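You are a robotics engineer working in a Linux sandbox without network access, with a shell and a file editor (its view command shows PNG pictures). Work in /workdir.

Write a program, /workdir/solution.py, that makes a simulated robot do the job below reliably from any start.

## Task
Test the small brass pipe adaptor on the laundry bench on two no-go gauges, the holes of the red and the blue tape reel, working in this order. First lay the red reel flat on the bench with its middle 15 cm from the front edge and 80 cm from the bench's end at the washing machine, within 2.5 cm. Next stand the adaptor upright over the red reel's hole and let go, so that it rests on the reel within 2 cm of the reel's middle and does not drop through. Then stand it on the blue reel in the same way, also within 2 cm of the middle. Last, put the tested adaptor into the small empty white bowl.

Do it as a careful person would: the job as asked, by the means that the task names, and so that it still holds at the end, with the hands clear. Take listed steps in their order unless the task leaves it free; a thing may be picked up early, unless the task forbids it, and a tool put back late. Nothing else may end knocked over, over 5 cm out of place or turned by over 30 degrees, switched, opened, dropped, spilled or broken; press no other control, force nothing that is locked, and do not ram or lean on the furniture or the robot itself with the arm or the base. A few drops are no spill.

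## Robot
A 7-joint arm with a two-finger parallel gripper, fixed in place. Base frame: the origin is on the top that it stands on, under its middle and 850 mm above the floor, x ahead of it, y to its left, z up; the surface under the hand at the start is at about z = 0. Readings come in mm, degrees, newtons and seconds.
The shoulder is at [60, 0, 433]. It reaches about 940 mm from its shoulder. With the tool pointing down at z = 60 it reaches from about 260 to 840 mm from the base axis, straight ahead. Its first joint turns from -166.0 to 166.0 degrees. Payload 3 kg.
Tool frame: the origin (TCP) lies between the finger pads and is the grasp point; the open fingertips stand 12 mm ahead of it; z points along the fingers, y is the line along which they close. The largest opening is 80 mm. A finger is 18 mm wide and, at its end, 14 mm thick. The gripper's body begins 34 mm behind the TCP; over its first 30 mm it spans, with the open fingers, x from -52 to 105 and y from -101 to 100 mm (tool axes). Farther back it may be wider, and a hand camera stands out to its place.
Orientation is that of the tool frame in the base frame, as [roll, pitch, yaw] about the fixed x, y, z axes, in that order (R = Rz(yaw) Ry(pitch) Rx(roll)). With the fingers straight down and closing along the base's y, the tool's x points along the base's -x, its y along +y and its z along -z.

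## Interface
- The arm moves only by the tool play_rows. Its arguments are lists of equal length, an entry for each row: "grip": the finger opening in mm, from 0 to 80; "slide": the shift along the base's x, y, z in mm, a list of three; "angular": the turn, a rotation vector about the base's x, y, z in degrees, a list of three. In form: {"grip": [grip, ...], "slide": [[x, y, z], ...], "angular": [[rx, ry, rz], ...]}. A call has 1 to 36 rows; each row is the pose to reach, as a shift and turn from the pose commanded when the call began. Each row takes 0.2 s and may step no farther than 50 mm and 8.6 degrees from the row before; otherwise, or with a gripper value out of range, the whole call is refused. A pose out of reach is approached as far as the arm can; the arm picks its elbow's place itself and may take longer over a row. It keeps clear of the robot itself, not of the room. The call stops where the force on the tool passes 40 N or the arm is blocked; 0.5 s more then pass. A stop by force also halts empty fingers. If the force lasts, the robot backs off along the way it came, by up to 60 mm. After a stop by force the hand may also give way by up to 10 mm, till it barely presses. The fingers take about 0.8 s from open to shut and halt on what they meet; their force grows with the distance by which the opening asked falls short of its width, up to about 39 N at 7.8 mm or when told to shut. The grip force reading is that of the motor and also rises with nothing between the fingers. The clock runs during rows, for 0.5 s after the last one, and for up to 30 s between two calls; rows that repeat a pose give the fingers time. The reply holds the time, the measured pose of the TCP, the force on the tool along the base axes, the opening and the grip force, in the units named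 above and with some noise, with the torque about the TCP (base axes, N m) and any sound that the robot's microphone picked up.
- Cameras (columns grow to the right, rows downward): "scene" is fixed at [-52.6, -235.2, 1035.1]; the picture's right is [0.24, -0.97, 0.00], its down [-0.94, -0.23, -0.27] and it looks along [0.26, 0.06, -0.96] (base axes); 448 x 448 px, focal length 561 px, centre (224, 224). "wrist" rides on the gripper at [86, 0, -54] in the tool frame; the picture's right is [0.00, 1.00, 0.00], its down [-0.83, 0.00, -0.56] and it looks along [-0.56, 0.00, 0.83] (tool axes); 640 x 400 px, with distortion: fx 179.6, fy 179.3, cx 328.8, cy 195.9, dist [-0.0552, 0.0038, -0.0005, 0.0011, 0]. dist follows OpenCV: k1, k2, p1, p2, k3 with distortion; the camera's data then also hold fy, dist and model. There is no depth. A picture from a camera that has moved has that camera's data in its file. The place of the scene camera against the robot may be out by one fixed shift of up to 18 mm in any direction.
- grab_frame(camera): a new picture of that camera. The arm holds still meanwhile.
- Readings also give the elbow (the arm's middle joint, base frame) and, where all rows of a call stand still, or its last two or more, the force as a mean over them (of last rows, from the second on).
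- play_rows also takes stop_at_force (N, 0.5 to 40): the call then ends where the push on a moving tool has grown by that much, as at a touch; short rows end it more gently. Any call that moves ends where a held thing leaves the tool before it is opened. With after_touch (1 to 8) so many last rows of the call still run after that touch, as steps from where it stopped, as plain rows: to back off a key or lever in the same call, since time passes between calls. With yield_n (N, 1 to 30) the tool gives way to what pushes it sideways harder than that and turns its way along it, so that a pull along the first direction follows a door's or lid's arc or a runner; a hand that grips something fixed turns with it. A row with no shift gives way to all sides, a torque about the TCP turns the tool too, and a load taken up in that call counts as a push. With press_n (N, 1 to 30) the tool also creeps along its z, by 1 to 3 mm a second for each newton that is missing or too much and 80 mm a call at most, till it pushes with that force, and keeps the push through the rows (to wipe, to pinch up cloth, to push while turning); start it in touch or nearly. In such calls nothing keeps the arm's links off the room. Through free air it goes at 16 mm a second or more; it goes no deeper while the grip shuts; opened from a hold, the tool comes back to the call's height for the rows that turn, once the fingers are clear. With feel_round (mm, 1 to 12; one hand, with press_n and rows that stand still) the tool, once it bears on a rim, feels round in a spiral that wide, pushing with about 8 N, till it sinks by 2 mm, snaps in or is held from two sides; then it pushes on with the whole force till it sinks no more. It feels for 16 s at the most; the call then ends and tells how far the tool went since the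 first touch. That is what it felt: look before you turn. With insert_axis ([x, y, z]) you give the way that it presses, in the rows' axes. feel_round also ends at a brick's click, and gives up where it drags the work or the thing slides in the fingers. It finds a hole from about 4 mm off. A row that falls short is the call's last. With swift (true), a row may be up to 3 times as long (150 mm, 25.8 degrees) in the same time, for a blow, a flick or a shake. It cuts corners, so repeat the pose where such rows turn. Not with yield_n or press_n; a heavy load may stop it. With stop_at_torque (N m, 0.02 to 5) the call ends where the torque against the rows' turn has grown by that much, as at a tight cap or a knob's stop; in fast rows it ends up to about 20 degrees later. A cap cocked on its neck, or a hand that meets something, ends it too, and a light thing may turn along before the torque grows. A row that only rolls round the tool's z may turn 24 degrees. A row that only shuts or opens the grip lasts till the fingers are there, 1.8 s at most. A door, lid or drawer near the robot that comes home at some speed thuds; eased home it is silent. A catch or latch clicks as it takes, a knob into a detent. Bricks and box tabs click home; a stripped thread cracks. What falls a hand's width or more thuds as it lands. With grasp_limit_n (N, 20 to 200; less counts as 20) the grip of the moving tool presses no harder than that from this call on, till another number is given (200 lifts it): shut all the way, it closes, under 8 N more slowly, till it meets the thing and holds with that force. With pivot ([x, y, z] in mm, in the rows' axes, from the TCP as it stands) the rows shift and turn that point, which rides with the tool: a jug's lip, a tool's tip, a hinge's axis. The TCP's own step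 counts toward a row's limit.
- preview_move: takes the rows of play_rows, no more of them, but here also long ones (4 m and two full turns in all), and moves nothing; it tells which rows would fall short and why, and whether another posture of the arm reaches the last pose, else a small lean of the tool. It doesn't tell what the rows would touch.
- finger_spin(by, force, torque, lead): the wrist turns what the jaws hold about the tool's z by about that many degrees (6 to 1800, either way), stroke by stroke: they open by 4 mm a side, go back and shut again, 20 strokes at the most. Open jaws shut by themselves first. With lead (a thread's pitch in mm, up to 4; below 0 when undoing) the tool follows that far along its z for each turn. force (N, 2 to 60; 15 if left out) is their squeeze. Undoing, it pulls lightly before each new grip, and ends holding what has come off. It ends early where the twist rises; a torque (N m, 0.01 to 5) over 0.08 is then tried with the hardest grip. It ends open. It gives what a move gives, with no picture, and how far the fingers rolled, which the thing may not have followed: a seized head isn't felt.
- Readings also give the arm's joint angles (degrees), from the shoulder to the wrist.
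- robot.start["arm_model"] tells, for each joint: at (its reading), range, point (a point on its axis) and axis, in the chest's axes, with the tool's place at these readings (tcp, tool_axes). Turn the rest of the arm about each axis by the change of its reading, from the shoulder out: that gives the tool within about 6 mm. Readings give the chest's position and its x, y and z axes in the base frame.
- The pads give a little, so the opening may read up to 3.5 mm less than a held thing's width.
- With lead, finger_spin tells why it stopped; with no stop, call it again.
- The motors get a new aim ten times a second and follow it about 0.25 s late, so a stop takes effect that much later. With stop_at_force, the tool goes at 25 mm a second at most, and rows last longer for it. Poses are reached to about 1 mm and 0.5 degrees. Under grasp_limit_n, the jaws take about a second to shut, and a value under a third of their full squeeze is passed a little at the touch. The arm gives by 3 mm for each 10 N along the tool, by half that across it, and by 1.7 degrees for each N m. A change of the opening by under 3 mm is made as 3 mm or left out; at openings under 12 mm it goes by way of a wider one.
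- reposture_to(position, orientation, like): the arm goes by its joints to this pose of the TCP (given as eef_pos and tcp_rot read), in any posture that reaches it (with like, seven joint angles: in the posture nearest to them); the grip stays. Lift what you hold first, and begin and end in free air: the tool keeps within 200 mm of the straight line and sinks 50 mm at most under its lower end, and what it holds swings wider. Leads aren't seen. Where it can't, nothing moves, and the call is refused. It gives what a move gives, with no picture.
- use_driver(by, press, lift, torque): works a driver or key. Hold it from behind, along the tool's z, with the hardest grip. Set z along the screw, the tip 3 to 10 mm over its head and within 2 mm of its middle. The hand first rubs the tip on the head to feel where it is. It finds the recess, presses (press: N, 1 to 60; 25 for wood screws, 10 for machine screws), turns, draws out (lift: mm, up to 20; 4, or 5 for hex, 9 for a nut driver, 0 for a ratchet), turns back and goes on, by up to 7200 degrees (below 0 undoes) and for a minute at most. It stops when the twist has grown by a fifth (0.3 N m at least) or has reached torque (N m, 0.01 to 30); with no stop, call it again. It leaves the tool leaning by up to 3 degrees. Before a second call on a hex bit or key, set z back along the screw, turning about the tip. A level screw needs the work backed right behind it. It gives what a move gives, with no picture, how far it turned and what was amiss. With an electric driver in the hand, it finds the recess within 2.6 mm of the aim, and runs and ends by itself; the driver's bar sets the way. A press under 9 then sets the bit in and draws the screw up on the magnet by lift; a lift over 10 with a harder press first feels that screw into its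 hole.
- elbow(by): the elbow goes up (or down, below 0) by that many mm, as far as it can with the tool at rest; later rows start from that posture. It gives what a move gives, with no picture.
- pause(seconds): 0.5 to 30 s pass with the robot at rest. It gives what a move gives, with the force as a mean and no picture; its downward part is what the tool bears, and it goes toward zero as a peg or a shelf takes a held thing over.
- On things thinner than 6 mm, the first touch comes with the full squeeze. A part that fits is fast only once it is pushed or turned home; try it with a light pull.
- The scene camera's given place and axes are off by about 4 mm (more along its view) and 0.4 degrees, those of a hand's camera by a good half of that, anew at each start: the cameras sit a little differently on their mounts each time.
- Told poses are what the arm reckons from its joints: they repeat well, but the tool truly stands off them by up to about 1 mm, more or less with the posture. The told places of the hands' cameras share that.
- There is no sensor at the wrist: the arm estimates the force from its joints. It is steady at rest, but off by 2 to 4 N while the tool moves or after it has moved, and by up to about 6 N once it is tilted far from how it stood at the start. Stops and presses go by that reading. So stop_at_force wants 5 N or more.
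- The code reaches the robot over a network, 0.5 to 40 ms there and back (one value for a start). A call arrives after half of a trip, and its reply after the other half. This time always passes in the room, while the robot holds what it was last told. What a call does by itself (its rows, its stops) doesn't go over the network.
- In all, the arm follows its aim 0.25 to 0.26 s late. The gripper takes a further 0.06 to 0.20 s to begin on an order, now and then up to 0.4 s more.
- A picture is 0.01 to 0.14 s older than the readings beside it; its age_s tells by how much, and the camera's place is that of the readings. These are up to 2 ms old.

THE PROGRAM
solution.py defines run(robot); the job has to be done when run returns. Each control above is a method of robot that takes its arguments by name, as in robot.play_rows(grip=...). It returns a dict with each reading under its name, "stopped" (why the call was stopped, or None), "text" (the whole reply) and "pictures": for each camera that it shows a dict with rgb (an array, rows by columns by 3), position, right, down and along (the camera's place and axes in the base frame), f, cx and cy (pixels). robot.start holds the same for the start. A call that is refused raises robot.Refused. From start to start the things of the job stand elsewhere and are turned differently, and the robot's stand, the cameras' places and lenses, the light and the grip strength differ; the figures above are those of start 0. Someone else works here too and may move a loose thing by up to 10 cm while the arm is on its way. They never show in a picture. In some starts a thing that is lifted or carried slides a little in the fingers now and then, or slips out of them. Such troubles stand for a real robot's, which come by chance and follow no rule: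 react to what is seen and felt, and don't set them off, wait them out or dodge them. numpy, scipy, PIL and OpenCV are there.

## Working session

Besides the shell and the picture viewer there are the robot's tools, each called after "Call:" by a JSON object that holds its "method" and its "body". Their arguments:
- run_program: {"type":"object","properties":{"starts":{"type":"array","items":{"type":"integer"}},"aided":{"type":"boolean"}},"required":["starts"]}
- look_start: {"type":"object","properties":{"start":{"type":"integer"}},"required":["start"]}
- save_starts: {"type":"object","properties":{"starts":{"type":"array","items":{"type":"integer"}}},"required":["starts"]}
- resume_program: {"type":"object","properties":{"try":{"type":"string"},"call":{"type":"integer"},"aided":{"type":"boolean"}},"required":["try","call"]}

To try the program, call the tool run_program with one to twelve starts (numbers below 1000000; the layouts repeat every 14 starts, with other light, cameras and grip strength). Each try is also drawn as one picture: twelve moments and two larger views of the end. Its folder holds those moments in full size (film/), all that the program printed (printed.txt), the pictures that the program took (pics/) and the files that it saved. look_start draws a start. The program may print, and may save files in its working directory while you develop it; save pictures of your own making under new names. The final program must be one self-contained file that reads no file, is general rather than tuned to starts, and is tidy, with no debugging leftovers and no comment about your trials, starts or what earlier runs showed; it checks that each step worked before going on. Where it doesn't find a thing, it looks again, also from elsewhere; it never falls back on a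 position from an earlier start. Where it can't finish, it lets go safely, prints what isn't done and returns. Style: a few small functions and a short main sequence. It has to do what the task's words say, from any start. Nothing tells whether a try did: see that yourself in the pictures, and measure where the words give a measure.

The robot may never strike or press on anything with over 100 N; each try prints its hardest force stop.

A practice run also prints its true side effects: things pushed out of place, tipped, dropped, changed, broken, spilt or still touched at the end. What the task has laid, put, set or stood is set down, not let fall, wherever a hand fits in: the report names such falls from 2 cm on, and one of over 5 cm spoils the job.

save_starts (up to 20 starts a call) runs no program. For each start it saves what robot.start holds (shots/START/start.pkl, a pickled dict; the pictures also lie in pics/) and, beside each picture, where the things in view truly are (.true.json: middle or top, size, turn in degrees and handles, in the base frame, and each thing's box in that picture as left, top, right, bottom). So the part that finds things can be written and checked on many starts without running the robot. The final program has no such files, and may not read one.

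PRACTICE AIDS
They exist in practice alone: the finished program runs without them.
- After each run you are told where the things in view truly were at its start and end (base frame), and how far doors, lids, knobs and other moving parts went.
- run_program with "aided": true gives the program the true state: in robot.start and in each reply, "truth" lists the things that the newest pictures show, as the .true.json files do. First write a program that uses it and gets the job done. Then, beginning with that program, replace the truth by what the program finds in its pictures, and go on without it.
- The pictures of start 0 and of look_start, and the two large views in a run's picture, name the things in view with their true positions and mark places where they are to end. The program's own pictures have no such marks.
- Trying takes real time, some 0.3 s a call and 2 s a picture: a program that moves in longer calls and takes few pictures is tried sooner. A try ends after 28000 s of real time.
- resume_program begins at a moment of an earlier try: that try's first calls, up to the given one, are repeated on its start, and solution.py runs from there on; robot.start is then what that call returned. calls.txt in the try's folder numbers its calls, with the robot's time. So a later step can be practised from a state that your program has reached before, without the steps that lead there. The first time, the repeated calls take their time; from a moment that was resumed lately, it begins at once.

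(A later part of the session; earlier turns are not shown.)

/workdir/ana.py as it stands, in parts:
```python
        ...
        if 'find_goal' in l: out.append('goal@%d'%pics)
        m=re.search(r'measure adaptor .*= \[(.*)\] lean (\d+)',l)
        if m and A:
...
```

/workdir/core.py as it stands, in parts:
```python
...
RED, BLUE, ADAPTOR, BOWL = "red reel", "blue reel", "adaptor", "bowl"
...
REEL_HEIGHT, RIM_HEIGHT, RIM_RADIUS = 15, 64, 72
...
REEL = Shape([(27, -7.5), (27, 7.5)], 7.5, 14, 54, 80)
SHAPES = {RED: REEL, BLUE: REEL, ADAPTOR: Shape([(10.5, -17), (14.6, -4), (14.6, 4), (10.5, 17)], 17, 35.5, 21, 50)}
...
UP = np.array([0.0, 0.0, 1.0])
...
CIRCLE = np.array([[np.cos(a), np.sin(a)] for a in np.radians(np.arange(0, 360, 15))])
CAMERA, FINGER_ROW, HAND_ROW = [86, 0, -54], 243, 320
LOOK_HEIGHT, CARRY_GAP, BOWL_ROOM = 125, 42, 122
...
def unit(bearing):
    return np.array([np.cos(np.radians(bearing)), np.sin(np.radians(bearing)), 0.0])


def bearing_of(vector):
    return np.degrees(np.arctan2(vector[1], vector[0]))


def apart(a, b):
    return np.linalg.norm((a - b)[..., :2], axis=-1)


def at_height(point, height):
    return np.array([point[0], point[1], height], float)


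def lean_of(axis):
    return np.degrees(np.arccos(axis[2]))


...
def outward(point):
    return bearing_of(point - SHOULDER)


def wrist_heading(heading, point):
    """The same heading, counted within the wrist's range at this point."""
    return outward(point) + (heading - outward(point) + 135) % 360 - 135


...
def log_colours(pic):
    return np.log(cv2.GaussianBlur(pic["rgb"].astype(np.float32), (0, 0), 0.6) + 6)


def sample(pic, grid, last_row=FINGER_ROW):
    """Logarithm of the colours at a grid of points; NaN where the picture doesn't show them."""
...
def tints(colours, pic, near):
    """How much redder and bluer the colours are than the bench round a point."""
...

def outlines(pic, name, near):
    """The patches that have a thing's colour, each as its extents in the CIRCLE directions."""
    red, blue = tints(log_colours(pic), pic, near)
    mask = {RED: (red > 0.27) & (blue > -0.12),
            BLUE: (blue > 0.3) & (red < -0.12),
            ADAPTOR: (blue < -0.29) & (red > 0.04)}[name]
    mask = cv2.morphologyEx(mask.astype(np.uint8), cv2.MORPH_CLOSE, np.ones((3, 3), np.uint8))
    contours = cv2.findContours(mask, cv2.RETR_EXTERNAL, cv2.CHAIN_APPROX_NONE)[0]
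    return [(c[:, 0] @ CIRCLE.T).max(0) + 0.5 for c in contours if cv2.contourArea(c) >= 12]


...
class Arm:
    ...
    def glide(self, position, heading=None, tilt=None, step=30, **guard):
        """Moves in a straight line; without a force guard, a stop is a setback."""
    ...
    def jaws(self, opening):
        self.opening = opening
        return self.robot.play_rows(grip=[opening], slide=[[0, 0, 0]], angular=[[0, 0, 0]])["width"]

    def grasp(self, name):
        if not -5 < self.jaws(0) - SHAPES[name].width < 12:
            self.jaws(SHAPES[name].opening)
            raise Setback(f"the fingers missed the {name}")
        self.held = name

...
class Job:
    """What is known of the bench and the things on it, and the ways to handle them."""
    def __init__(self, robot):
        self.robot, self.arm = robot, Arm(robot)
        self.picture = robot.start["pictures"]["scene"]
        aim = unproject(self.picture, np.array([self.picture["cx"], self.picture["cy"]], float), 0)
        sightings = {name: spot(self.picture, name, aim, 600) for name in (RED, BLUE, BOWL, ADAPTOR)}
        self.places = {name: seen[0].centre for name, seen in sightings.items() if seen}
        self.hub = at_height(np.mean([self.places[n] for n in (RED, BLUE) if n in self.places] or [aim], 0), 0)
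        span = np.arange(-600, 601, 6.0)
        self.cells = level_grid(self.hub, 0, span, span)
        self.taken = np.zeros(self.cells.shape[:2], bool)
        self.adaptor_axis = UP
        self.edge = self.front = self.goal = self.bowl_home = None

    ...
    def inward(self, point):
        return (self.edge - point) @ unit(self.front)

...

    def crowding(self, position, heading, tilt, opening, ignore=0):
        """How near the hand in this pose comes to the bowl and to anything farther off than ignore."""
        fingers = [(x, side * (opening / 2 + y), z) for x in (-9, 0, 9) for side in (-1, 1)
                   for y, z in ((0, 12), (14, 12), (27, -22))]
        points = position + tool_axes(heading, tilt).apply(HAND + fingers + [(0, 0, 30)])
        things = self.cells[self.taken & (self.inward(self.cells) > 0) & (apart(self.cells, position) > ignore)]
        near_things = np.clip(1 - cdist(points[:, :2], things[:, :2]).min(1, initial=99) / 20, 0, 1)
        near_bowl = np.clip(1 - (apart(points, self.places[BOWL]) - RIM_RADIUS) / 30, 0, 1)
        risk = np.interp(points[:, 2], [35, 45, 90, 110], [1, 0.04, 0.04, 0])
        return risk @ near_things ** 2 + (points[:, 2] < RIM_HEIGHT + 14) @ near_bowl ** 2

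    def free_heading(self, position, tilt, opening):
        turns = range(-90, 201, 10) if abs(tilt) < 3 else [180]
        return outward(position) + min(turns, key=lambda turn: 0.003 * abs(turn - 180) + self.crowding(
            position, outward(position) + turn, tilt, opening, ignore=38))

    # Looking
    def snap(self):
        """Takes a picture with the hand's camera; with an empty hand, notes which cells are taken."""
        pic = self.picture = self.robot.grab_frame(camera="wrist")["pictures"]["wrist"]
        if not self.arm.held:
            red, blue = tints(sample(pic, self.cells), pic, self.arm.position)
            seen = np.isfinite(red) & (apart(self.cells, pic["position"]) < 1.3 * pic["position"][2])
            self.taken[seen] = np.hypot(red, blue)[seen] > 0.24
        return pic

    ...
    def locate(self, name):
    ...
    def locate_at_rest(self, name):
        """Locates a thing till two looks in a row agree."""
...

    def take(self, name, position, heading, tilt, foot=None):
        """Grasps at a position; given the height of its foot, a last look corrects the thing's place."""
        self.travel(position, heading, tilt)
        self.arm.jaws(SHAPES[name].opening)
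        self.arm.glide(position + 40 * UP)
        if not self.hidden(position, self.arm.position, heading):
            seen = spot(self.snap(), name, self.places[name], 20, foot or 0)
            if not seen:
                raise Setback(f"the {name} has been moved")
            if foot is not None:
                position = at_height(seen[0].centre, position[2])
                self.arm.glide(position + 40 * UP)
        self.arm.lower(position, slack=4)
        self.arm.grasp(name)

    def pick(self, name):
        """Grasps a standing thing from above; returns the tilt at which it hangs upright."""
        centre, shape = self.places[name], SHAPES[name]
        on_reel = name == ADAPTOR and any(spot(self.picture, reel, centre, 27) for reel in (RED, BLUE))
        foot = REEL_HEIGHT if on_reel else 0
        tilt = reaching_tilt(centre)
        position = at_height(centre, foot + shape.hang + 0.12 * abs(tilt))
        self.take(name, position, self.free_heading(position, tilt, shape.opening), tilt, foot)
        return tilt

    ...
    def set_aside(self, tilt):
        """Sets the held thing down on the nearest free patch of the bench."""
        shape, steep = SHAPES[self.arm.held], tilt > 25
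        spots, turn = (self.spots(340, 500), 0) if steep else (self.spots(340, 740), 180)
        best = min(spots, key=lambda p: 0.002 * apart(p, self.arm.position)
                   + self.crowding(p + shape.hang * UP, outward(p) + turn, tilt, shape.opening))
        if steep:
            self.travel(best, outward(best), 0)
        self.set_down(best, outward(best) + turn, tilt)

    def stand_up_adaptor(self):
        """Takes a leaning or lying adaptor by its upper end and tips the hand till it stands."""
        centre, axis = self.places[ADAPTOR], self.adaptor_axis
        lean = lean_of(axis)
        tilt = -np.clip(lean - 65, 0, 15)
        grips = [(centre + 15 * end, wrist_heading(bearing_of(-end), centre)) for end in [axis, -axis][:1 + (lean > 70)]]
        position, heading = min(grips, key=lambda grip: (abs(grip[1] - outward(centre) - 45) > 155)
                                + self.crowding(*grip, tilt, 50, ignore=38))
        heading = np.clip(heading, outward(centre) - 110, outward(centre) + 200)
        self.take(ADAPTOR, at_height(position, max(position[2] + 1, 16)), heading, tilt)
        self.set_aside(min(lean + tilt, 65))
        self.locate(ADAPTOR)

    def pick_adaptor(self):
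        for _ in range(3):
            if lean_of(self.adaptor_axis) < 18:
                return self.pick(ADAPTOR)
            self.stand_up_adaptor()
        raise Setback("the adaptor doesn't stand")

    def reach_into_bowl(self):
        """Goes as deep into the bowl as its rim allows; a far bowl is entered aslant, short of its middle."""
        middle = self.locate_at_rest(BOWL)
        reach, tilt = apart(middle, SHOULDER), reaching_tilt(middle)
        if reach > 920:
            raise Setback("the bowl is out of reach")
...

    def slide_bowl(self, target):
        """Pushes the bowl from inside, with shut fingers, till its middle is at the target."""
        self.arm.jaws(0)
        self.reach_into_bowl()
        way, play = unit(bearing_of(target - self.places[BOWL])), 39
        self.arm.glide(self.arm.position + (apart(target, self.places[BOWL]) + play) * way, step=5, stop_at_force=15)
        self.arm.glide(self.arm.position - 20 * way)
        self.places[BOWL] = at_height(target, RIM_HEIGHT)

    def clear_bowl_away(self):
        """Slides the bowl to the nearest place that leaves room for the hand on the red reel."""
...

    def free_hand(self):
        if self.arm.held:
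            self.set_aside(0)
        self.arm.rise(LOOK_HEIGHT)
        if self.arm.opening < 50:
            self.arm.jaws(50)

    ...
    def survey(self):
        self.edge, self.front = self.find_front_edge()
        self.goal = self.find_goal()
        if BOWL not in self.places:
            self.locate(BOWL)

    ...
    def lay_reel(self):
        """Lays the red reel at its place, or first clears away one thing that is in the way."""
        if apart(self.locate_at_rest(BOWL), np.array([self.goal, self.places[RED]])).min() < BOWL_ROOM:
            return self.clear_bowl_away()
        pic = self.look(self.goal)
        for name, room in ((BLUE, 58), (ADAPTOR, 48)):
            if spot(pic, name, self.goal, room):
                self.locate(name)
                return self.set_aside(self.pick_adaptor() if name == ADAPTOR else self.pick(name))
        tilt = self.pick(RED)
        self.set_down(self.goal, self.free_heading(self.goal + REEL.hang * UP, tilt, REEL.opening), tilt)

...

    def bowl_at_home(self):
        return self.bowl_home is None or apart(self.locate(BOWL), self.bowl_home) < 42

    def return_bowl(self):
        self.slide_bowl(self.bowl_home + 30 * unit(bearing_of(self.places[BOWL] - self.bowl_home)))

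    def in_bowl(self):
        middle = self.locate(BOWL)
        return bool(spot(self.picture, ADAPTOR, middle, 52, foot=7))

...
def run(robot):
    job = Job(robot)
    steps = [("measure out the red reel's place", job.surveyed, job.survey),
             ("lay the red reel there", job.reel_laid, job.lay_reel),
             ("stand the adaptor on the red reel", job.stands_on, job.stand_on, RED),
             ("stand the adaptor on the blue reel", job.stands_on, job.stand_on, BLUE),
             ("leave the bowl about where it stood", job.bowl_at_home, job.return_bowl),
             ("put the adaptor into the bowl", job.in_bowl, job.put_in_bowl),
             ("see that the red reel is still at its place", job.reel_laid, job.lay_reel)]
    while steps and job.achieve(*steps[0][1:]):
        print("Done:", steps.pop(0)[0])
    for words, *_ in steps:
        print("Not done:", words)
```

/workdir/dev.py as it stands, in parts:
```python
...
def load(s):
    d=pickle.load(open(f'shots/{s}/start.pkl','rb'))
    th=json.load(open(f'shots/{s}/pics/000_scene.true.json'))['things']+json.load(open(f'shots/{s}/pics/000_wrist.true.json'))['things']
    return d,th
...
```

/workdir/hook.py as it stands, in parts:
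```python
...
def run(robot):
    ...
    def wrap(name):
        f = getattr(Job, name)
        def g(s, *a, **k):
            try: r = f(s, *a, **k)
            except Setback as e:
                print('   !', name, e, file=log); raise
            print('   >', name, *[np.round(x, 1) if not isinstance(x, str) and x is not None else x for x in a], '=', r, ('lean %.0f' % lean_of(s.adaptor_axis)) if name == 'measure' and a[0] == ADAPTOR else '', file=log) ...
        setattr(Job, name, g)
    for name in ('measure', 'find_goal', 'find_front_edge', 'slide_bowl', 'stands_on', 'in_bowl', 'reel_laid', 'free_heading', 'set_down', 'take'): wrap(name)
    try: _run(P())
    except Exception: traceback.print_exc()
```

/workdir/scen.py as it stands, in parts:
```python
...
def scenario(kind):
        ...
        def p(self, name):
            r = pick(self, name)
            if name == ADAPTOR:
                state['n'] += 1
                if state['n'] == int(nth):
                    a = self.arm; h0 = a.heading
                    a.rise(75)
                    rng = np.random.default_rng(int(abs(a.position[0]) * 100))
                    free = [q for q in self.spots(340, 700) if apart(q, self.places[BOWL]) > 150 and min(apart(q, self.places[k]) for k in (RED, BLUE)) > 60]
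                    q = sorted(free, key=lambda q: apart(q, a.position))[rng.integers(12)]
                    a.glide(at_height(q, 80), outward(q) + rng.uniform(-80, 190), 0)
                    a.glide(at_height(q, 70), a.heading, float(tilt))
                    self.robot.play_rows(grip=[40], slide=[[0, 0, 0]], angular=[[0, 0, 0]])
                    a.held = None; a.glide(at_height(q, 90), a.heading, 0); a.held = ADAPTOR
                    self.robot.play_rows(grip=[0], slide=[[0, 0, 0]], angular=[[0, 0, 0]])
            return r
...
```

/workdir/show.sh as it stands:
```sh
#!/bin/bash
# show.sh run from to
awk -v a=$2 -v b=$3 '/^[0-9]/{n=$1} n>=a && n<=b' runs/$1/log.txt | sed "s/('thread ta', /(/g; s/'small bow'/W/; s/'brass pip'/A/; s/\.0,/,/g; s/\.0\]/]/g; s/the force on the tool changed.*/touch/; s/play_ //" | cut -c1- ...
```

```bash
cd /workdir && cat > brief.sh <<'EOF'
#!/bin/bash
# brief.sh run from to : only results, touches and the adaptor's truth
./show.sh $1 $2 $3 | python3 -c "
import sys,re
for l in sys.stdin:
    l=l.rstrip()
    m=re.match(r'(\d+) pic.*\(A, (\[.*?\]), (\S+?)\)',l)
    if m: last=m[1]+' A'+m[2]+' tilt '+m[3]; continue
    if re.match(r'\d+ pic',l): last=l.split()[0]+' A unseen'; continue
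    if 'measure adaptor' in l: print(last,'est',l.split('=')[1]); continue
    if 'free_heading' in l or 'False' in l: continue
    if l.startswith('   ') or 'touch' in l or 'stopped' in l or 'REFUSED' in l: print(re.sub(r' +',' ',l)[:150])
"
EOF
chmod +x brief.sh; ./brief.sh 016_start5 85 135; echo; ./brief.sh 016_start13 85 135; echo;  ./brief.sh 016_start8 0 330
```

```text
 > take adaptor [441.7 431. 50.5] 248.5 0.0 15 = None
 ! measure the adaptor slipped out of the fingers
100 A[495, 522, 17] tilt 180 est  [494.4 521.4  18.3] lean 1
104 A[495, 522, 17] tilt 180 est  [494.8 521.6  18.6] lean 2
 > take adaptor [494.8 521.6 35.5] 240.2 0.0 0 = None
 > measure blue reel [427.9 323.4 7.5] = [434.4 323. 7.5]
 > measure blue reel [434.4 323. 7.5] = [434.7 322.9 7.5]
118 t 159.1 [440.6, 316.6, 50.6] [179.9, -0.1, 40.5] w 19.8 F [-0.6, 0.5, 0] q3 1.1 stopped in row 13: touch
 > set_down [440.6 316.1 15. ] 220.8 0.0 = None
126 A[441, 317, 32] tilt 180 est  [440.1 316.6  35.6] lean 7
 > stands_on blue reel = True
 > measure bowl [533.3 603.7 64. ] = [535.3 605.7 64. ]
132 A[441, 317, 32] tilt 180 est  [439.6 317.4  34.2] lean 2

 > take adaptor [438.1 422.4 50.5] 248.2 0.0 15 = None
 ! measure the adaptor slipped out of the fingers
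104 A[490, 400, 13] tilt 90 est  [488.7 399.3  14.2] lean 85
108 A[490, 400, 13] tilt 90 est  [489.1 399.7  15.1] lean 88
114 t 166.2 [494.1, 385.7, 29.5] [-180, 15.1, -70.9] w 49.8 F [-2.2, 0.9, -0.1] q3 15.2 stopped in row 8: touch
115 t 167.2 [494.1, 385.7, 29.5] [-179.9, 15.1, -70.9] w 49.8 F [-2, 1, -0.9] q3 15.2 stopped in row 2: touch
 ! take something is in the hand's way
122 A[490, 400, 13] tilt 90 est  [489.  400.   15.2] lean 89
128 t 184.3 [493.6, 385.6, 29.2] [179.8, 14.8, -71.7] w 49.8 F [-1.5, 0.8, -2.2] q3 15.0 stopped in row 8: touch
129 t 185.3 [494.1, 385.8, 29.2] [179.8, 14.8, -71.7] w 49.8 F [-1.5, 0.7, -1.8] q3 15.0 stopped in row 2: touch
 ! take something is in the hand's way

 > find_front_edge = (array([-146.9, -603.3, 0. ]), np.float64(180.2))
 > find_goal = [ 2.6 -468.8 0. ]
 > measure bowl [ 15.9 -335.6 64. ] = [ 25.9 -343.6 64. ]
13 A[-8, -562, 17] tilt 0 est  [  -4.6 -561.4   12. ] lean 1
 > measure bowl [ 25.9 -343.6 64. ] = [ 25.9 -341.6 64. ]
 > measure bowl [ 25.9 -341.6 64. ] = [ 25.9 -343.6 64. ]
 > slide_bowl [ 7.9 -472.3 12. ] = None
 > measure red reel [ 21.7 -641.5 7.5] = [ 31.9 -645.8 7.5]
 > measure bowl [ 25.9 -343.6 64. ] = None
 > measure bowl [ -0.9 -464.7 64. ] = [ 9.1 -472.7 64. ]
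 > measure bowl [ 9.1 -472.7 64. ] = [ 9.1 -470.7 64. ]
 > measure bowl [ 9.1 -470.7 64. ] = [ 9.1 -472.7 64. ]
 > measure bowl [ 9.1 -472.7 64. ] = [ 9.1 -472.7 64. ]
 > slide_bowl [ 105.1 -374.7 0. ] = None
 > measure red reel [ 31.9 -645.8 7.5] = [ 32.7 -646. 7.5]
 > measure bowl [ 105.1 -374.7 64. ] = [ 111.1 -378.7 64. ]
 > measure bowl [ 111.1 -378.7 64. ] = [ 111.1 -376.7 64. ]
 > take red reel [ 32.7 -646. 14. ] 87.6 0.0 0 = None
66 t 97.5 [2.8, -469.4, 14] [179.9, 0.1, -117] w 52.5 F [0.6, -1.6, -0.2] q3 -1.0 stopped in row 19: touch
 > set_down [ 2.6 -468.8 0. ] 63.0 0.0 = None
 > measure red reel [ 2.6 -468.8 7.5] = [ 6.3 -468.1 7.5]
 > reel_laid = True
75 A[-8, -562, 17] tilt 0 est  [  -4.7 -561.2   11.6] lean 1
 > take adaptor [ -4.7 -561.2 35.5] 33.4 0.0 0 = None
 > measure red reel [ 6.3 -468.1 7.5] = [ 6.6 -468. 7.5]
 > measure red reel [ 6.6 -468. 7.5] = [ 6.6 -468.1 7.5]
89 t 126.7 [-2.6, -466.5, 50.7] [-179.6, -0.2, -96.7] w 19.8 F [1.2, -1.4, -0.2] q3 0.6 stopped in row 23: touch
 > set_down [ -2.3 -467. 15. ] 83.5 0.0 = None
97 A[-3, -465, 32] tilt 0 est  [   0.6 -464.9   25.5] lean 3
 > stands_on red reel = True
101 A[-3, -465, 32] tilt 0 est  [   0.8 -464.6   25.4] lean 1
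 > take adaptor [ 0.8 -464.6 50.5] 92.7 0.0 15 = None
 ! measure the adaptor slipped out of the fingers
121 A[49, -534, 13] tilt 90 est  [  52.2 -533.8    9.5] lean 80
125 A[49, -534, 13] tilt 90 est  [  52.5 -533.8   10. ] lean 81
130 t 173.6 [39, -537.4, 31.8] [180, -5.8, -98.8] w 49.6 F [1.8, -1.4, -2.3] q3 -20.0 stopped in row 7: touch
131 t 174.8 [37.4, -536.4, 26.4] [-179.9, -5.8, -98.8] w 49.6 F [0.8, -0.6, 0.6] q3 -19.8 stopped in row 3: touch
 ! take something is in the hand's way
139 A[39, -532, 13] tilt 90 est  [  43.  -531.7    8.9] lean 89
144 t 186.3 [28.1, -536.3, 33.2] [-179.9, -5.6, -93.5] w 49.6 F [0.7, -1.2, -0.2] q3 -19.3 stopped in row 7: touch
145 t 187.3 [28.1, -536.1, 31.8] [-179.9, -5.5, -93.5] w 49.6 F [1.2, -0.9, -1.4] q3 -19.5 stopped in row 3: touch
 ! take something is in the hand's way
153 A[30, -532, 13] tilt 90 est  [  33.6 -531.7    9.3] lean 85
158 t 199.0 [20, -537.2, 31.9] [179.8, -5.4, -90.6] w 49.6 F [0.7, -0.2, -1.3] q3 -18.4 stopped in row 7: touch
 ! take the fingers missed the adaptor
169 A[20, -533, 13] tilt 90 est  [  23.2 -532.9    9.9] lean 86
174 t 214.8 [9.9, -539, 31.6] [-179.9, -5.5, -89.8] w 50.6 F [0.6, 0, -0.1] q3 -17.3 stopped in row 7: touch
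 > take adaptor [ 9.1 -538.1 16. ] 20.3 -15.0 = None
185 t 234.1 [-69, -468, 15.9] [179.9, -7.7, 178.1] w 31.4 F [1.9, -1.4, -0.7] q3 -26.2 stopped in row 32: touch
 > set_down [ -74.9 -464.7 0. ] -106.2 65 = None
195 A[-61, -470, 13] tilt 90 est  [ -57.7 -470.7   10. ] lean 86
 > take adaptor [ -69.3 -461.2 16. ] -39.1 -15.0 = None
206 t 269.1 [-75.2, -446.4, 31.1] [179.7, -65, 73.5] w 28.8 F [-0.9, 0.2, 0.1] q3 -21.3 stopped in row 21: touch
 > set_down [ -74.9 -446.7 0. ] -106.8 65 = None
215 A[-77, -450, 17] tilt 0 est  [ -73.2 -449.5   11.4] lean 2
 ! take the adaptor has been moved
224 A[-53, -546, 17] tilt 0 est  [ -49.7 -545.7   11.7] lean 2
228 A[-53, -546, 17] tilt 0 est  [ -49.6 -545.3   11.1] lean 0
 > take adaptor [ -49.6 -545.3 35.5] 78.6 0.0 0 = None
 > measure blue reel [ 56.4 -563.8 7.5] = [ 68.3 -573.8 7.5]
 > measure blue reel [ 68.3 -573.8 7.5] = [ 68.7 -574. 7.5]
243 t 310.3 [60, -574.9, 50.8] [-179.9, 0, -89.3] w 19.5 F [1.3, 0.8, 0.2] q3 3.5 stopped in row 13: touch
 > set_down [ 59.7 -574.1 15. ] 90.8 0.0 = None
251 A[59, -572, 32] tilt 0 est  [  63.4 -571.1   26.2] lean 5
 > stands_on blue reel = True
 > measure bowl [ 111.1 -376.7 64. ] = [ 111.1 -378.7 64. ]
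 > measure bowl [ 111.1 -378.7 64. ] = [ 111.1 -378.7 64. ]
 > measure bowl [ 111.1 -378.7 64. ] = [ 111.1 -378.7 64. ]
 > slide_bowl [ 31.3 -450.6 64. ] = None
 > measure bowl [ 31.3 -450.6 64. ] = [ 33.3 -452.6 64. ]
 > measure bowl [ 33.3 -452.6 64. ] = [ 33.3 -452.6 64. ]
272 A[59, -572, 32] tilt 0 est  [  63.5 -571.    26.6] lean 7
 > take adaptor [ 63.5 -571. 50.5] 110.4 0.0 15 = None
 > measure bowl [ 33.3 -452.6 64. ] = None
 > measure bowl [ 21.1 -448.7 64. ] = None
 > measure bowl [ 31.1 -454.7 64. ] = [ 33.1 -450.7 64. ]
 > measure bowl [ 33.1 -450.7 64. ] = None
 > measure bowl [ 21.1 -448.7 64. ] = None
 > measure bowl [ 33.1 -454.7 64. ] = [ 33.1 -450.7 64. ]
301 t 378.8 [32.7, -449.9, 40.2] [179.8, 0.1, -93.3] w 19.5 F [1.2, -1.9, -0.1] q3 1.0 stopped in row 34: touch
 > measure bowl [ 33.1 -450.7 64. ] = [ 33.1 -452.7 64. ]
 > in_bowl = True
 > measure red reel [ 6.6 -468.1 7.5] = None
 > measure red reel [ -45.9 -447.9 7.5] = [ -47. -442.2 7.5]
 > measure bowl [ 33.1 -452.7 64. ] = [ 33.1 -452.7 64. ]
 > measure bowl [ 33.1 -452.7 64. ] = [ 33.1 -452.7 64. ]
 > measure bowl [ 33.1 -452.7 64. ] = [ 33.1 -452.7 64. ]
 > measure bowl [ 33.1 -452.7 64. ] = [ 33.1 -452.7 64. ]
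328 t 409.2 [33.1, -452.7, 50] [179.9, 0, -93.6] w 0.0 F [2.2, 0.4, 0] q3 2.0 stopped in row 17: touch
 > slide_bowl [ 105.1 -374.7 0. ] = None
```

```bash
cd /workdir && python3 - <<'EOF'
s = open('core.py').read()
def rep(a, b):
    global s
    assert s.count(a) == 1, (s.count(a), a)
    s = s.replace(a, b)
rep('''def outlines(pic, name, near):
    """The patches that have a thing's colour, each as its extents in the CIRCLE directions."""
    red, blue = tints(log_colours(pic), pic, near)
    mask = {RED: (red > 0.27) & (blue > -0.12),
            BLUE: (blue > 0.3) & (red < -0.12),
            ADAPTOR: (blue < -0.29) & (red > 0.04)}[name]
    mask = cv2.morphologyEx(mask.astype(np.uint8), cv2.MORPH_CLOSE, np.ones((3, 3), np.uint8))
''', '''def colour_mask(name, red, blue):
    return np.uint8({RED: (red > 0.27) & (blue > -0.12),
                     BLUE: (blue > 0.3) & (red < -0.12),
                     ADAPTOR: (blue < -0.29) & (red > 0.04)}[name])


def outlines(pic, name, near):
    """The patches that have a thing's colour, each as its extents in the CIRCLE directions."""
    mask = cv2.morphologyEx(colour_mask(name, *tints(log_colours(pic), pic, near)), cv2.MORPH_CLOSE, NEIGHBOURS)
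''')
rep('''CAMERA, FINGER_ROW''', '''NEIGHBOURS = np.ones((3, 3), np.uint8)
CAMERA, FINGER_ROW''')
rep('''        self.taken = np.zeros(self.cells.shape[:2], bool)
''', '''        self.cell_tints = np.zeros((2, len(span), len(span)))
''')
rep('''    def crowding(self, position, heading, tilt, opening, ignore=0):
        """How near the hand in this pose comes to the bowl and to anything farther off than ignore."""
''', '''    def crowding(self, name, position, heading, tilt, opening):
        """How near the hand in this pose comes to anything but the named thing."""
''')
rep('''        things = self.cells[self.taken & (self.inward(self.cells) > 0) & (apart(self.cells, position) > ignore)]
''', '''        own = cv2.dilate(colour_mask(name, *self.cell_tints), NEIGHBOURS) > 0
        things = self.cells[(np.hypot(*self.cell_tints) > 0.24) & ~own]
''')
rep('''    def free_heading(self, position, tilt, opening):
        turns = range(-90, 201, 10) if abs(tilt) < 3 else [180]
        return outward(position) + min(turns, key=lambda turn: 0.003 * abs(turn - 180) + self.crowding(
            position, outward(position) + turn, tilt, opening, ignore=38))
''', '''    def free_heading(self, name, position, tilt):
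        turns = range(-90, 201, 10) if abs(tilt) < 3 else [180]
        return outward(position) + min(turns, key=lambda turn: 0.003 * abs(turn - 180) + self.crowding(
            name, position, outward(position) + turn, tilt, SHAPES[name].opening))
''')
rep('''with an empty hand, notes which cells are taken."""''', '''with an empty hand, notes the tints of the bench's cells."""''')
rep('''            red, blue = tints(sample(pic, self.cells), pic, self.arm.position)
            seen = np.isfinite(red) & (apart(self.cells, pic["position"]) < 1.3 * pic["position"][2])
            self.taken[seen] = np.hypot(red, blue)[seen] > 0.24
''', '''            now = np.array(tints(sample(pic, self.cells), pic, self.arm.position))
            seen = np.isfinite(now[0]) & (apart(self.cells, pic["position"]) < 1.3 * pic["position"][2])
            self.cell_tints = np.where(seen, now, self.cell_tints)
''')
rep('''        things = self.cells[(np.hypot(*self.cell_tints) > 0.24) & ~own]
''', '''        things = self.cells[(np.hypot(*self.cell_tints) > 0.24) & ~own & (self.inward(self.cells) > 0)]
''')
rep('self.take(name, position, self.free_heading(position, tilt, shape.opening), tilt, foot)',
    'self.take(name, position, self.free_heading(name, position, tilt), tilt, shape.opening, foot)')
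rep('self.free_heading(self.goal + REEL.hang * UP, tilt, REEL.opening)', 'self.free_heading(RED, self.goal + REEL.hang * UP, tilt)')
rep('def take(self, name, position, heading, tilt, foot=None):', 'def take(self, name, position, heading, tilt, opening, foot=None):')
rep('''        self.arm.jaws(SHAPES[name].opening)
        self.arm.glide(position + 40 * UP)
''', '''        self.arm.jaws(opening)
        self.arm.glide(position + 40 * UP)
''')
rep('self.crowding(p + shape.hang * UP, outward(p) + turn, tilt, shape.opening))', 'self.crowding(self.arm.held, p + shape.hang * UP, outward(p) + turn, tilt, shape.opening))')
a = s.index('    def stand_up_adaptor(self):'); b = s.index('    def pick_adaptor(self):')
s = s[:a] + '''    def stand_up_adaptor(self):
        """Takes a leaning or lying adaptor by one end and tips the hand till it stands.

        Where the fingers don't fit beside it, it is taken lengthwise and laid in the open instead.
        """
        centre, axis = self.places[ADAPTOR], self.adaptor_axis
        lean = lean_of(axis)
        tilt = -np.clip(lean - 65, 0, 15)
        grips = [(centre + 15 * axis, bearing_of(-axis), tilt, 40, min(lean + tilt, 65))]
        if lean > 70:
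            grips += [(centre - 15 * axis, bearing_of(axis), tilt, 40, 65)]
            grips += [(centre, bearing_of(axis) + side, 0, 50, 0) for side in (-90, 90)]

        def drawback(grip):
            position, heading, tilt, opening, tip = grip
            beyond_wrist = abs(wrist_heading(heading, centre) - outward(centre) - 45) > 155
            return self.crowding(ADAPTOR, position, heading, tilt, opening) + 99 * beyond_wrist + 1.5 * (tip == 0)

        position, heading, tilt, opening, tip = min(grips, key=drawback)
        heading = np.clip(wrist_heading(heading, centre), outward(centre) - 110, outward(centre) + 200)
        self.take(ADAPTOR, at_height(position, max(position[2] + 1, 16)), heading, tilt, opening)
        self.set_aside(tip)
        self.locate(ADAPTOR)

''' + s[b:]
rep('if not -5 < self.jaws(0) - SHAPES[name].width < 12:', 'if not -5 < self.jaws(0) - SHAPES[name].width < 15:')
rep('apart(self.locate(BOWL), self.bowl_home) < 42', 'apart(self.locate(BOWL), self.bowl_home) < 45')
rep('self.bowl_home + 30 * unit', 'self.bowl_home + 35 * unit')
open('core.py', 'w').write(s)
EOF
sed -i 's/for k in (RED, BLUE)) > 60\]/for k in (RED, BLUE)) > 50]/' scen.py
(cat core.py scen.py; echo "scenario('drop_2_60')"; cat hook.py) > solution.py
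```

```text
(no output)
```

Call:
{"method": "run_program", "body": {"starts": [13,8,0,3,6], "aided": true}}

```text
start 13: the program ran to its end; ended at 216 s after 154 calls; force stops 0; side effects: none; picture: runs/017_start13/film.png
truly, at the start (base frame, mm): thread tape reel middle [337.0, 337.0, 8.0], turned -131.0 degrees; laundry bench top [576.0, 265.0, 0.0], turned -135.0 degrees; brass pipe fitting middle [463.0, 605.0, 17.0], turned -158.0 degrees; thread tape reel middle [477.0, 353.0, 8.0], turned 42.0 degrees; small bowl middle [613.0, 578.0, 33.0], turned -84.0 degrees; stain brush middle [449.0, 216.0, 17.0], turned -127.0 degrees; olive soap bar middle [375.0, 134.0, 15.0], turned -141.0 degrees; dosing cup middle [304.0, 35.0, 49.0], turned -135.0 degrees; rechargeable battery middle [512.0, 286.0, 7.0], turned -135.0 degrees; battery charger middle [636.0, 170.0, 16.0], turned -135.0 degrees; battery charger plug middle [769.0, -48.0, 210.0], turned -135.0 degrees; dosing scale tare button middle [431.0, -56.0, 19.0], slid to -0.0 (shut 0.0, open 2.0); washing liquid dispenser pump middle [410.0, -212.0, 202.0], slid to -0.0 (shut 0.0, open 13.0); rechargeable battery middle [579.0, 332.0, 7.0], turned -135.0 degrees; dosing scale middle [530.0, -78.0, 9.0], turned -135.0 degrees; battery charger cord middle [745.0, 12.0, 44.0]
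truly, at the end (base frame, mm): thread tape reel middle [436.0, 436.0, 8.0], turned -112.0 degrees; laundry bench top [576.0, 265.0, 0.0], turned -135.0 degrees; brass pipe fitting middle [615.0, 580.0, 21.0], turned -176.0 degrees; thread tape reel middle [477.0, 353.0, 8.0], turned 42.0 degrees; small bowl middle [613.0, 578.0, 33.0], turned -84.0 degrees; rechargeable battery middle [512.0, 286.0, 7.0], turned -135.0 degrees; rechargeable battery middle [579.0, 332.0, 7.0], turned -135.0 degrees; stain brush middle [449.0, 216.0, 17.0], turned -127.0 degrees; finger ring middle [629.0, 417.0, 4.0], turned -135.0 degrees; olive soap bar middle [375.0, 134.0, 15.0], turned -141.0 degrees; left charger spring contact middle [630.0, 210.0, 23.0], slid to -0.0 (shut 0.0, open 4.0); right charger spring contact middle [596.0, 176.0, 23.0], slid to -0.0 (shut 0.0, open 4.0); bangle middle [707.0, 453.0, 4.0], turned -135.0 degrees; battery charger middle [636.0, 170.0, 16.0], turned -135.0 degrees; dosing cup middle [304.0, 35.0, 49.0], turned -135.0 degrees; reading glasses middle [810.0, 562.0, 8.0], turned -131.0 degrees
truly, parts that move: dosing scale tare button slides from 0 (shut) to 2 (open) mm: -0 at the start, -0 to -0 on the way, -0 at the end; washing liquid dispenser pump slides from 0 (shut) to 13 (open) mm: -0 at the start, -0 to -0 on the way, -0 at the end; right charger spring contact slides from 0 (shut) to 4 (open) mm: -0 at the start, -0 to -0 on the way, -0 at the end; right arm of the reading glasses turns from 0 (shut) to 92 (open) degrees: -0 at the start, -0 to -0 on the way, -0 at the end; left arm of the reading glasses turns from 0 (shut) to 92 (open) degrees: -0 at the start, -0 to -0 on the way, -0 at the end; ultrasonic start button slides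 from 0 (shut) to 3 (open) mm: -0 at the start, -0 to -0 on the way, -0 at the end; left charger spring contact slides from 0 (shut) to 4 (open) mm: -0 at the start, -0 to -0 on the way, -0 at the end; top mending drawer slides from 0 (shut) to 430 (open) mm: 0 at the start, 0 to 0 on the way, 0 at the end
Done: measure out the red reel's place
Done: lay the red reel there
Done: stand the adaptor on the red reel
Setback: the adaptor slipped out of the fingers
Done: stand the adaptor on the blue reel
Done: leave the bowl about where it stood
Done: put the adaptor into the bowl
Done: see that the red reel is still at its place

start 8: the program ran to its end; ended at 217 s after 158 calls; force stops 0; side effects: none; picture: runs/017_start8/film.png
truly, at the start (base frame, mm): thread tape reel middle [29.0, -646.0, 8.0], turned 80.0 degrees; laundry bench top [220.0, -505.0, 0.0], turned -90.0 degrees; brass pipe fitting middle [-8.0, -562.0, 17.0], turned 33.0 degrees; thread tape reel middle [63.0, -569.0, 8.0], turned -89.0 degrees; small bowl middle [24.0, -342.0, 33.0], turned 9.0 degrees
truly, at the end (base frame, mm): thread tape reel middle [4.0, -466.0, 8.0], turned 56.0 degrees; laundry bench top [220.0, -505.0, 0.0], turned -90.0 degrees; brass pipe fitting middle [24.0, -342.0, 21.0], turned -79.0 degrees; thread tape reel middle [63.0, -569.0, 8.0], turned -89.0 degrees; small bowl middle [24.0, -342.0, 33.0], turned 9.0 degrees; finger ring middle [150.0, -360.0, 4.0], turned -90.0 degrees; rechargeable battery middle [175.0, -456.0, 7.0], turned -90.0 degrees; rechargeable battery middle [160.0, -536.0, 7.0], turned -90.0 degrees; bangle middle [180.0, -280.0, 4.0], turned -90.0 degrees; stain brush middle [165.0, -630.0, 17.0], turned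 -82.0 degrees; left charger spring contact middle [297.0, -506.0, 23.0], slid to -0.0 (shut 0.0, open 4.0); right charger spring contact middle [297.0, -554.0, 23.0], slid to -0.0 (shut 0.0, open 4.0); battery charger middle [330.0, -530.0, 16.0], turned -90.0 degrees; right arm of the reading glasses middle [181.0, -129.0, 15.0], turned to -0.0 degrees (shut 0.0, open 92.0); reading glasses middle [175.0, -130.0, 8.0], turned -86.0 degrees; olive soap bar middle [170.0, -740.0, 15.0], turned -96.0 degrees
truly, parts that move: left charger spring contact slides from 0 (shut) to 4 (open) mm: -0 at the start, -0 to -0 on the way, -0 at the end; ultrasonic bath lid turns from 0 (shut) to 105 (open) degrees: -0 at the start, -0 to -0 on the way, -0 at the end; right charger spring contact slides from 0 (shut) to 4 (open) mm: -0 at the start, -0 to -0 on the way, -0 at the end; dosing scale tare button slides from 0 (shut) to 2 (open) mm: -0 at the start, -0 to -0 on the way, -0 at the end; right arm of the reading glasses turns from 0 (shut) to 92 (open) degrees: -0 at the start, -0 to -0 on the way, -0 at the end; left arm of the reading glasses turns from 0 (shut) to 92 (open) degrees: -0 at the start, -0 to -0 on the way, -0 at the end; ultrasonic start button slides from 0 (shut) to 3 (open) mm: -0 at the start, -0 to -0 on the way, -0 at the end; top mending drawer slides from 0 (shut) to 430 (open) mm: 0 at the start, 0 to 0 on the way, 0 at the end
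Done: measure out the red reel's place
Done: lay the red reel there
Done: stand the adaptor on the red reel
Setback: the adaptor slipped out of the fingers
Done: stand the adaptor on the blue reel
Done: leave the bowl about where it stood
Done: put the adaptor into the bowl
Done: see that the red reel is still at its place

start 0: the program ran to its end; ended at 257 s after 188 calls; force stops 0; side effects: small bowl was pushed out of place; picture: runs/017_start0/film.png
truly, at the start (base frame, mm): thread tape reel middle [366.0, -402.0, 8.0], turned -129.0 degrees; laundry bench top [442.0, -131.0, 0.0], turned -45.0 degrees; brass pipe fitting middle [387.0, -472.0, 17.0], turned -46.0 degrees; thread tape reel middle [363.0, -292.0, 8.0], turned 136.0 degrees; small bowl middle [121.0, -200.0, 33.0], turned 87.0 degrees; ultrasonic bath lid middle [345.0, 161.0, 136.0], turned to -0.0 degrees (shut 0.0, open 105.0)
truly, at the end (base frame, mm): thread tape reel middle [265.0, -266.0, 8.0], turned -109.0 degrees; laundry bench top [442.0, -131.0, 0.0], turned -45.0 degrees; brass pipe fitting middle [162.0, -244.0, 21.0], turned 96.0 degrees; thread tape reel middle [362.0, -292.0, 8.0], turned 136.0 degrees; small bowl middle [163.0, -243.0, 33.0], turned 86.0 degrees; finger ring middle [290.0, -78.0, 4.0], turned -45.0 degrees; rechargeable battery middle [375.0, -128.0, 7.0], turned -45.0 degrees; rechargeable battery middle [421.0, -195.0, 7.0], turned -45.0 degrees; bangle middle [255.0, 0.0, 4.0], turned -45.0 degrees; stain brush middle [491.0, -258.0, 17.0], turned -37.0 degrees; left charger spring contact middle [497.0, -77.0, 23.0], slid to -0.0 (shut 0.0, open 4.0); olive soap bar middle [573.0, -332.0, 15.0], turned -51.0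 degrees; battery charger middle [537.0, -71.0, 16.0], turned -45.0 degrees; right arm of the reading glasses middle [149.0, 107.0, 15.0], turned to -0.0 degrees (shut 0.0, open 92.0); reading glasses middle [145.0, 103.0, 8.0], turned -41.0 degrees; left arm of the reading glasses middle [149.0, 107.0, 9.0], turned to -0.0 degrees (shut 0.0, open 92.0)
truly, parts that move: ultrasonic bath lid turns from 0 (shut) to 105 (open) degrees: -0 at the start, -0 to -0 on the way, -0 at the end; right charger spring contact slides from 0 (shut) to 4 (open) mm: -0 at the start, -0 to -0 on the way, -0 at the end; left charger spring contact slides from 0 (shut) to 4 (open) mm: -0 at the start, -0 to -0 on the way, -0 at the end; washing liquid dispenser pump slides from 0 (shut) to 13 (open) mm: -0 at the start, -0 to -0 on the way, -0 at the end; dosing scale tare button slides from 0 (shut) to 2 (open) mm: -0 at the start, -0 to -0 on the way, -0 at the end; left arm of the reading glasses turns from 0 (shut) to 92 (open) degrees: -0 at the start, -0 to -0 on the way, -0 at the end; ultrasonic start button slides from 0 (shut) to 3 (open) mm: -0 at the start, -0 to -0 on the way, -0 at the end; right arm of the reading glasses turns from 0 (shut) to 92 (open) degrees: -0 at the start, -0 to -0 on the way, -0 at the end
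Done: measure out the red reel's place
Done: lay the red reel there
Done: stand the adaptor on the red reel
Setback: the adaptor slipped out of the fingers
Done: stand the adaptor on the blue reel
Done: leave the bowl about where it stood
Done: put the adaptor into the bowl
Done: see that the red reel is still at its place

start 3: the program ran to its end; ended at 206 s after 154 calls; force stops 0; side effects: none; picture: runs/017_start3/film.png
truly, at the start (base frame, mm): thread tape reel middle [297.0, 364.0, 8.0], turned -49.0 degrees; laundry bench top [576.0, 265.0, 0.0], turned -135.0 degrees; brass pipe fitting middle [308.0, 449.0, 17.0], turned 80.0 degrees; thread tape reel middle [431.0, 347.0, 8.0], turned -135.0 degrees; small bowl middle [677.0, 628.0, 33.0], turned -12.0 degrees; olive soap bar middle [375.0, 134.0, 15.0], turned -141.0 degrees; dosing cup middle [304.0, 35.0, 49.0], turned -135.0 degrees; stain brush middle [449.0, 216.0, 17.0], turned -127.0 degrees; washing liquid dispenser pump middle [410.0, -212.0, 202.0], slid to -0.0 (shut 0.0, open 13.0); dosing scale tare button middle [431.0, -56.0, 19.0], slid to -0.0 (shut 0.0, open 2.0); rechargeable battery middle [512.0, 286.0, 7.0], turned -135.0 degrees; battery charger middle [636.0, 170.0, 16.0], turned -135.0 degrees; battery charger plug middle [769.0, -48.0, 210.0], turned -135.0 degrees; dosing scale middle [530.0, -78.0, 9.0], turned -135.0 degrees; rechargeable battery middle [579.0, 332.0, 7.0], turned -135.0 degrees
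truly, at the end (base frame, mm): thread tape reel middle [436.0, 434.0, 8.0], turned -66.0 degrees; laundry bench top [576.0, 265.0, 0.0], turned -135.0 degrees; brass pipe fitting middle [666.0, 599.0, 17.0], turned -61.0 degrees; thread tape reel middle [431.0, 347.0, 8.0], turned -135.0 degrees; small bowl middle [677.0, 628.0, 33.0], turned -12.0 degrees; rechargeable battery middle [512.0, 286.0, 7.0], turned -135.0 degrees; rechargeable battery middle [579.0, 332.0, 7.0], turned -135.0 degrees; stain brush middle [449.0, 216.0, 17.0], turned -127.0 degrees; finger ring middle [629.0, 417.0, 4.0], turned -135.0 degrees; olive soap bar middle [375.0, 134.0, 15.0], turned -141.0 degrees; left charger spring contact middle [630.0, 210.0, 23.0], slid to -0.0 (shut 0.0, open 4.0); right charger spring contact middle [596.0, 176.0, 23.0], slid to -0.0 (shut 0.0, open 4.0); bangle middle [707.0, 453.0, 4.0], turned -135.0 degrees; battery charger middle [636.0, 170.0, 16.0], turned -135.0 degrees; dosing cup middle [304.0, 35.0, 49.0], turned -135.0 degrees; reading glasses middle [810.0, 562.0, 8.0], turned -131.0 degrees
truly, parts that move: washing liquid dispenser pump slides from 0 (shut) to 13 (open) mm: -0 at the start, -0 to -0 on the way, -0 at the end; dosing scale tare button slides from 0 (shut) to 2 (open) mm: -0 at the start, -0 to -0 on the way, -0 at the end; right charger spring contact slides from 0 (shut) to 4 (open) mm: -0 at the start, -0 to -0 on the way, -0 at the end; right arm of the reading glasses turns from 0 (shut) to 92 (open) degrees: -0 at the start, -0 to -0 on the way, -0 at the end; left arm of the reading glasses turns from 0 (shut) to 92 (open) degrees: -0 at the start, -0 to -0 on the way, -0 at the end; ultrasonic start button slides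 from 0 (shut) to 3 (open) mm: -0 at the start, -0 to -0 on the way, -0 at the end; ultrasonic bath lid turns from 0 (shut) to 105 (open) degrees: -0 at the start, -0 to -0 on the way, -0 at the end; left charger spring contact slides from 0 (shut) to 4 (open) mm: -0 at the start, -0 to -0 on the way, -0 at the end
Done: measure out the red reel's place
Done: lay the red reel there
Done: stand the adaptor on the red reel
Setback: the adaptor slipped out of the fingers
Done: stand the adaptor on the blue reel
Done: leave the bowl about where it stood
Done: put the adaptor into the bowl
Done: see that the red reel is still at its place

start 6: the program ran to its end; ended at 214 s after 158 calls; force stops 0; side effects: none; picture: runs/017_start6/film.png
truly, at the start (base frame, mm): thread tape reel middle [318.0, 389.0, 8.0], turned -135.0 degrees; laundry bench top [612.0, 301.0, 0.0], turned -135.0 degrees; brass pipe fitting middle [240.0, 339.0, 17.0], turned 99.0 degrees; thread tape reel middle [456.0, 366.0, 8.0], turned -144.0 degrees; small bowl middle [617.0, 587.0, 33.0], turned -18.0 degrees; stain brush middle [484.0, 251.0, 17.0], turned -127.0 degrees; rechargeable battery middle [547.0, 321.0, 7.0], turned -135.0 degrees; olive soap bar middle [410.0, 170.0, 15.0], turned -141.0 degrees
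truly, at the end (base frame, mm): thread tape reel middle [465.0, 465.0, 8.0], turned -123.0 degrees; laundry bench top [612.0, 301.0, 0.0], turned -135.0 degrees; brass pipe fitting middle [619.0, 591.0, 21.0], turned -60.0 degrees; thread tape reel middle [456.0, 365.0, 8.0], turned -144.0 degrees; small bowl middle [617.0, 587.0, 33.0], turned -18.0 degrees; rechargeable battery middle [547.0, 321.0, 7.0], turned -135.0 degrees; stain brush middle [484.0, 251.0, 17.0], turned -127.0 degrees; rechargeable battery middle [615.0, 367.0, 7.0], turned -135.0 degrees; finger ring middle [665.0, 453.0, 4.0], turned -135.0 degrees; olive soap bar middle [410.0, 170.0, 15.0], turned -141.0 degrees; left charger spring contact middle [665.0, 246.0, 23.0], slid to -0.0 (shut 0.0, open 4.0); right charger spring contact middle [631.0, 212.0, 23.0], slid to -0.0 (shut 0.0, open 4.0); bangle middle [742.0, 488.0, 4.0], turned -135.0 degrees; battery charger middle [672.0, 205.0, 16.0], turned -135.0 degrees; dosing cup middle [339.0, 71.0, 49.0], turned -135.0 degrees
truly, parts that move: dosing scale tare button slides from 0 (shut) to 2 (open) mm: -0 at the start, -0 to -0 on the way, -0 at the end; washing liquid dispenser pump slides from 0 (shut) to 13 (open) mm: -0 at the start, -0 to -0 on the way, -0 at the end; right arm of the reading glasses turns from 0 (shut) to 92 (open) degrees: -0 at the start, -0 to -0 on the way, -0 at the end; left arm of the reading glasses turns from 0 (shut) to 92 (open) degrees: -0 at the start, -0 to -0 on the way, -0 at the end; ultrasonic bath lid turns from 0 (shut) to 105 (open) degrees: -0 at the start, -0 to -0 on the way, -0 at the end; left charger spring contact slides from 0 (shut) to 4 (open) mm: -0 at the start, -0 to -0 on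 the way, -0 at the end; right charger spring contact slides from 0 (shut) to 4 (open) mm: -0 at the start, -0 to -0 on the way, -0 at the end; top mending drawer slides from 0 (shut) to 430 (open) mm: 0 at the start, 0 to 0 on the way, 0 at the end
Done: measure out the red reel's place
Done: lay the red reel there
Done: stand the adaptor on the red reel
Setback: the adaptor slipped out of the fingers
Done: stand the adaptor on the blue reel
Done: leave the bowl about where it stood
Done: put the adaptor into the bowl
Done: see that the red reel is still at its place
```

```bash
cd /workdir && python3 ana.py 017; grep -E "pic|slide_bowl" runs/017_start0/log.txt | sed -E "s/^([0-9]+) pic.*small bow', (\[[^]]*\]).*/\2/" | uniq -c | cut -c1-100
```

```text
017_start0 edge@2 goal@3 off 9.2 z32 [! measure the adaptor slipped out of the fingers] off 7.8 z32 | lean 1/0 1/0 1/0 88/90 89/90 8/180 3/180 3/180 | xy<2.0 z -1.4..3.1 | q3<50
017_start3 edge@2 goal@3 off 10.0 z32 [! measure the adaptor slipped out of the fingers] off 8.5 z32 | lean 2/0 4/0 2/0 83/90 86/90 1/180 1/180 1/180 | xy<1.7 z -1.7..2.0 | q3<31
017_start6 edge@2 goal@3 off 8.1 z32 [! measure the adaptor slipped out of the fingers] miss:adaptor off 8.6 z32 | lean 1/0 3/0 2/0 83/90 1/0 3/0 3/0 | xy<1.1 z 2.7..5.2 | q3<25
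017_start8 edge@2 goal@3 off 6.7 z32 [! measure the adaptor slipped out of the fingers] miss:adaptor off 6.1 z32 | lean 1/0 2/0 2/0 88/90 1/0 4/0 4/0 | xy<4.6 z -6.6..-3.4 | q3<34
017_start13 edge@2 goal@3 off 9.2 z32 [! measure the adaptor slipped out of the fingers] miss:adaptor off 8.6 z32 | lean 3/0 4/0 3/0 87/90 1/180 2/180 3/180 | xy<2.4 z -1.6..1.3 | q3<23
      4 [121.0, -200.0, 33.0]
      5 [194.0, -218.0, 33.0]
      1    > slide_bowl [ 123.1 -243.8    0. ] = None 
     31 [130.0, -254.0, 33.0]
      1    > slide_bowl [ 161.3 -235.2   64. ] = None 
      9 [163.0, -243.0, 33.0]
```

```bash
cd /workdir && python3 - <<'EOF'
s = open('core.py').read()
def rep(a, b):
    global s
    assert s.count(a) == 1, (s.count(a), a)
    s = s.replace(a, b)
a = s.index('    def slide_bowl(self'); b = s.index('    def free_hand(self):')
s = s[:a] + '''    def slide_bowl_clear(self):
        """Pushes the bowl, from inside, as near to where it first stood as leaves room for the red reel."""
        spots = self.spots(190, 880)
        for place in (self.goal, self.places[RED]):
            spots = spots[apart(spots, place) > BOWL_ROOM + 12]
        target = spots[apart(spots, self.first_places.get(BOWL, self.places[BOWL])).argmin()]
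        self.arm.jaws(0)
        self.reach_into_bowl()
        way, play = unit(bearing_of(target - self.places[BOWL])), 39
        self.arm.glide(self.arm.position + (apart(target, self.places[BOWL]) + play) * way, step=5, stop_at_force=15)
        self.arm.glide(self.arm.position - 20 * way)
        self.places[BOWL] = at_height(target, RIM_HEIGHT)

''' + s[b:]
rep('return self.clear_bowl_away()', 'return self.slide_bowl_clear()')
a = s.index('    def bowl_at_home(self'); b = s.index('    def in_bowl(self):')
s = s[:a] + s[b:]
rep('''             ("leave the bowl about where it stood", job.bowl_at_home, job.return_bowl),
''', '')
rep('self.edge = self.front = self.goal = self.bowl_home = None', 'self.edge = self.front = self.goal = None')
rep('''        self.places = {name: seen[0].centre for name, seen in sightings.items() if seen}
''', '''        self.first_places = {name: seen[0].centre for name, seen in sightings.items() if seen}
        self.places = dict(self.first_places)
''')
open('core.py', 'w').write(s)
h = open('hook.py').read().replace("'slide_bowl', ", "'slide_bowl_clear', ")
open('hook.py', 'w').write(h)
EOF
cat > t_bowl.py <<'EOF'

def run(robot):
    job = Job(robot); job.survey()
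    b = job.locate_at_rest(BOWL)
    d = apart(b, job.first_places[BOWL])
    print('bowl', b.round(), 'first', job.first_places[BOWL].round(), round(d))
    if d > 45:
        job.slide_bowl_clear(); job.free_hand(); print('pushed to', job.locate(BOWL).round())
EOF
cat core.py t_bowl.py > solution.py; python3 - <<'EOF'
import sys; sys.path.insert(0,'/workdir')
from core import *
import pickle,json,glob
for s in range(40):
    st=pickle.load(open(f'/workdir/shots/{s}/start.pkl','rb'))
    class R: start=st
    j=Job(R)
    T=json.load(open(glob.glob(f'/workdir/shots/{s}/**/*scene*.true.json',recursive=True)[0])); T=T if isinstance(T,list) else T['things']
    w=[np.array(t['centre']) for t in T if t['name']=='small bowl']
    print(s, int(apart(j.places[BOWL],w[0])) if BOWL in j.places else 'none', [n for n in (RED,BLUE,ADAPTOR) if n not in j.places] or '',end=' | ')
EOF
```

```text
0 5  | 1 5  | 2 8  | 3 3  | 4 11  | 5 7  | 6 1  | 7 3  | 8 10  | 9 4  | 10 9  | 11 13  | 12 5  | 13 10  | 14 1  | 15 11  | 16 7  | 17 4  | 18 1  | 19 5  | 20 7  | 21 7  | 22 12  | 23 5  | 24 4  | 25 3  | 26 12  | 27 10  | 28 12  | 29 18  | 30 9  | 31 5  | 32 8  | 33 9  | 34 6  | 35 7  | 36 5  | 37 9  | 38 4  | 39 8  | 
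```

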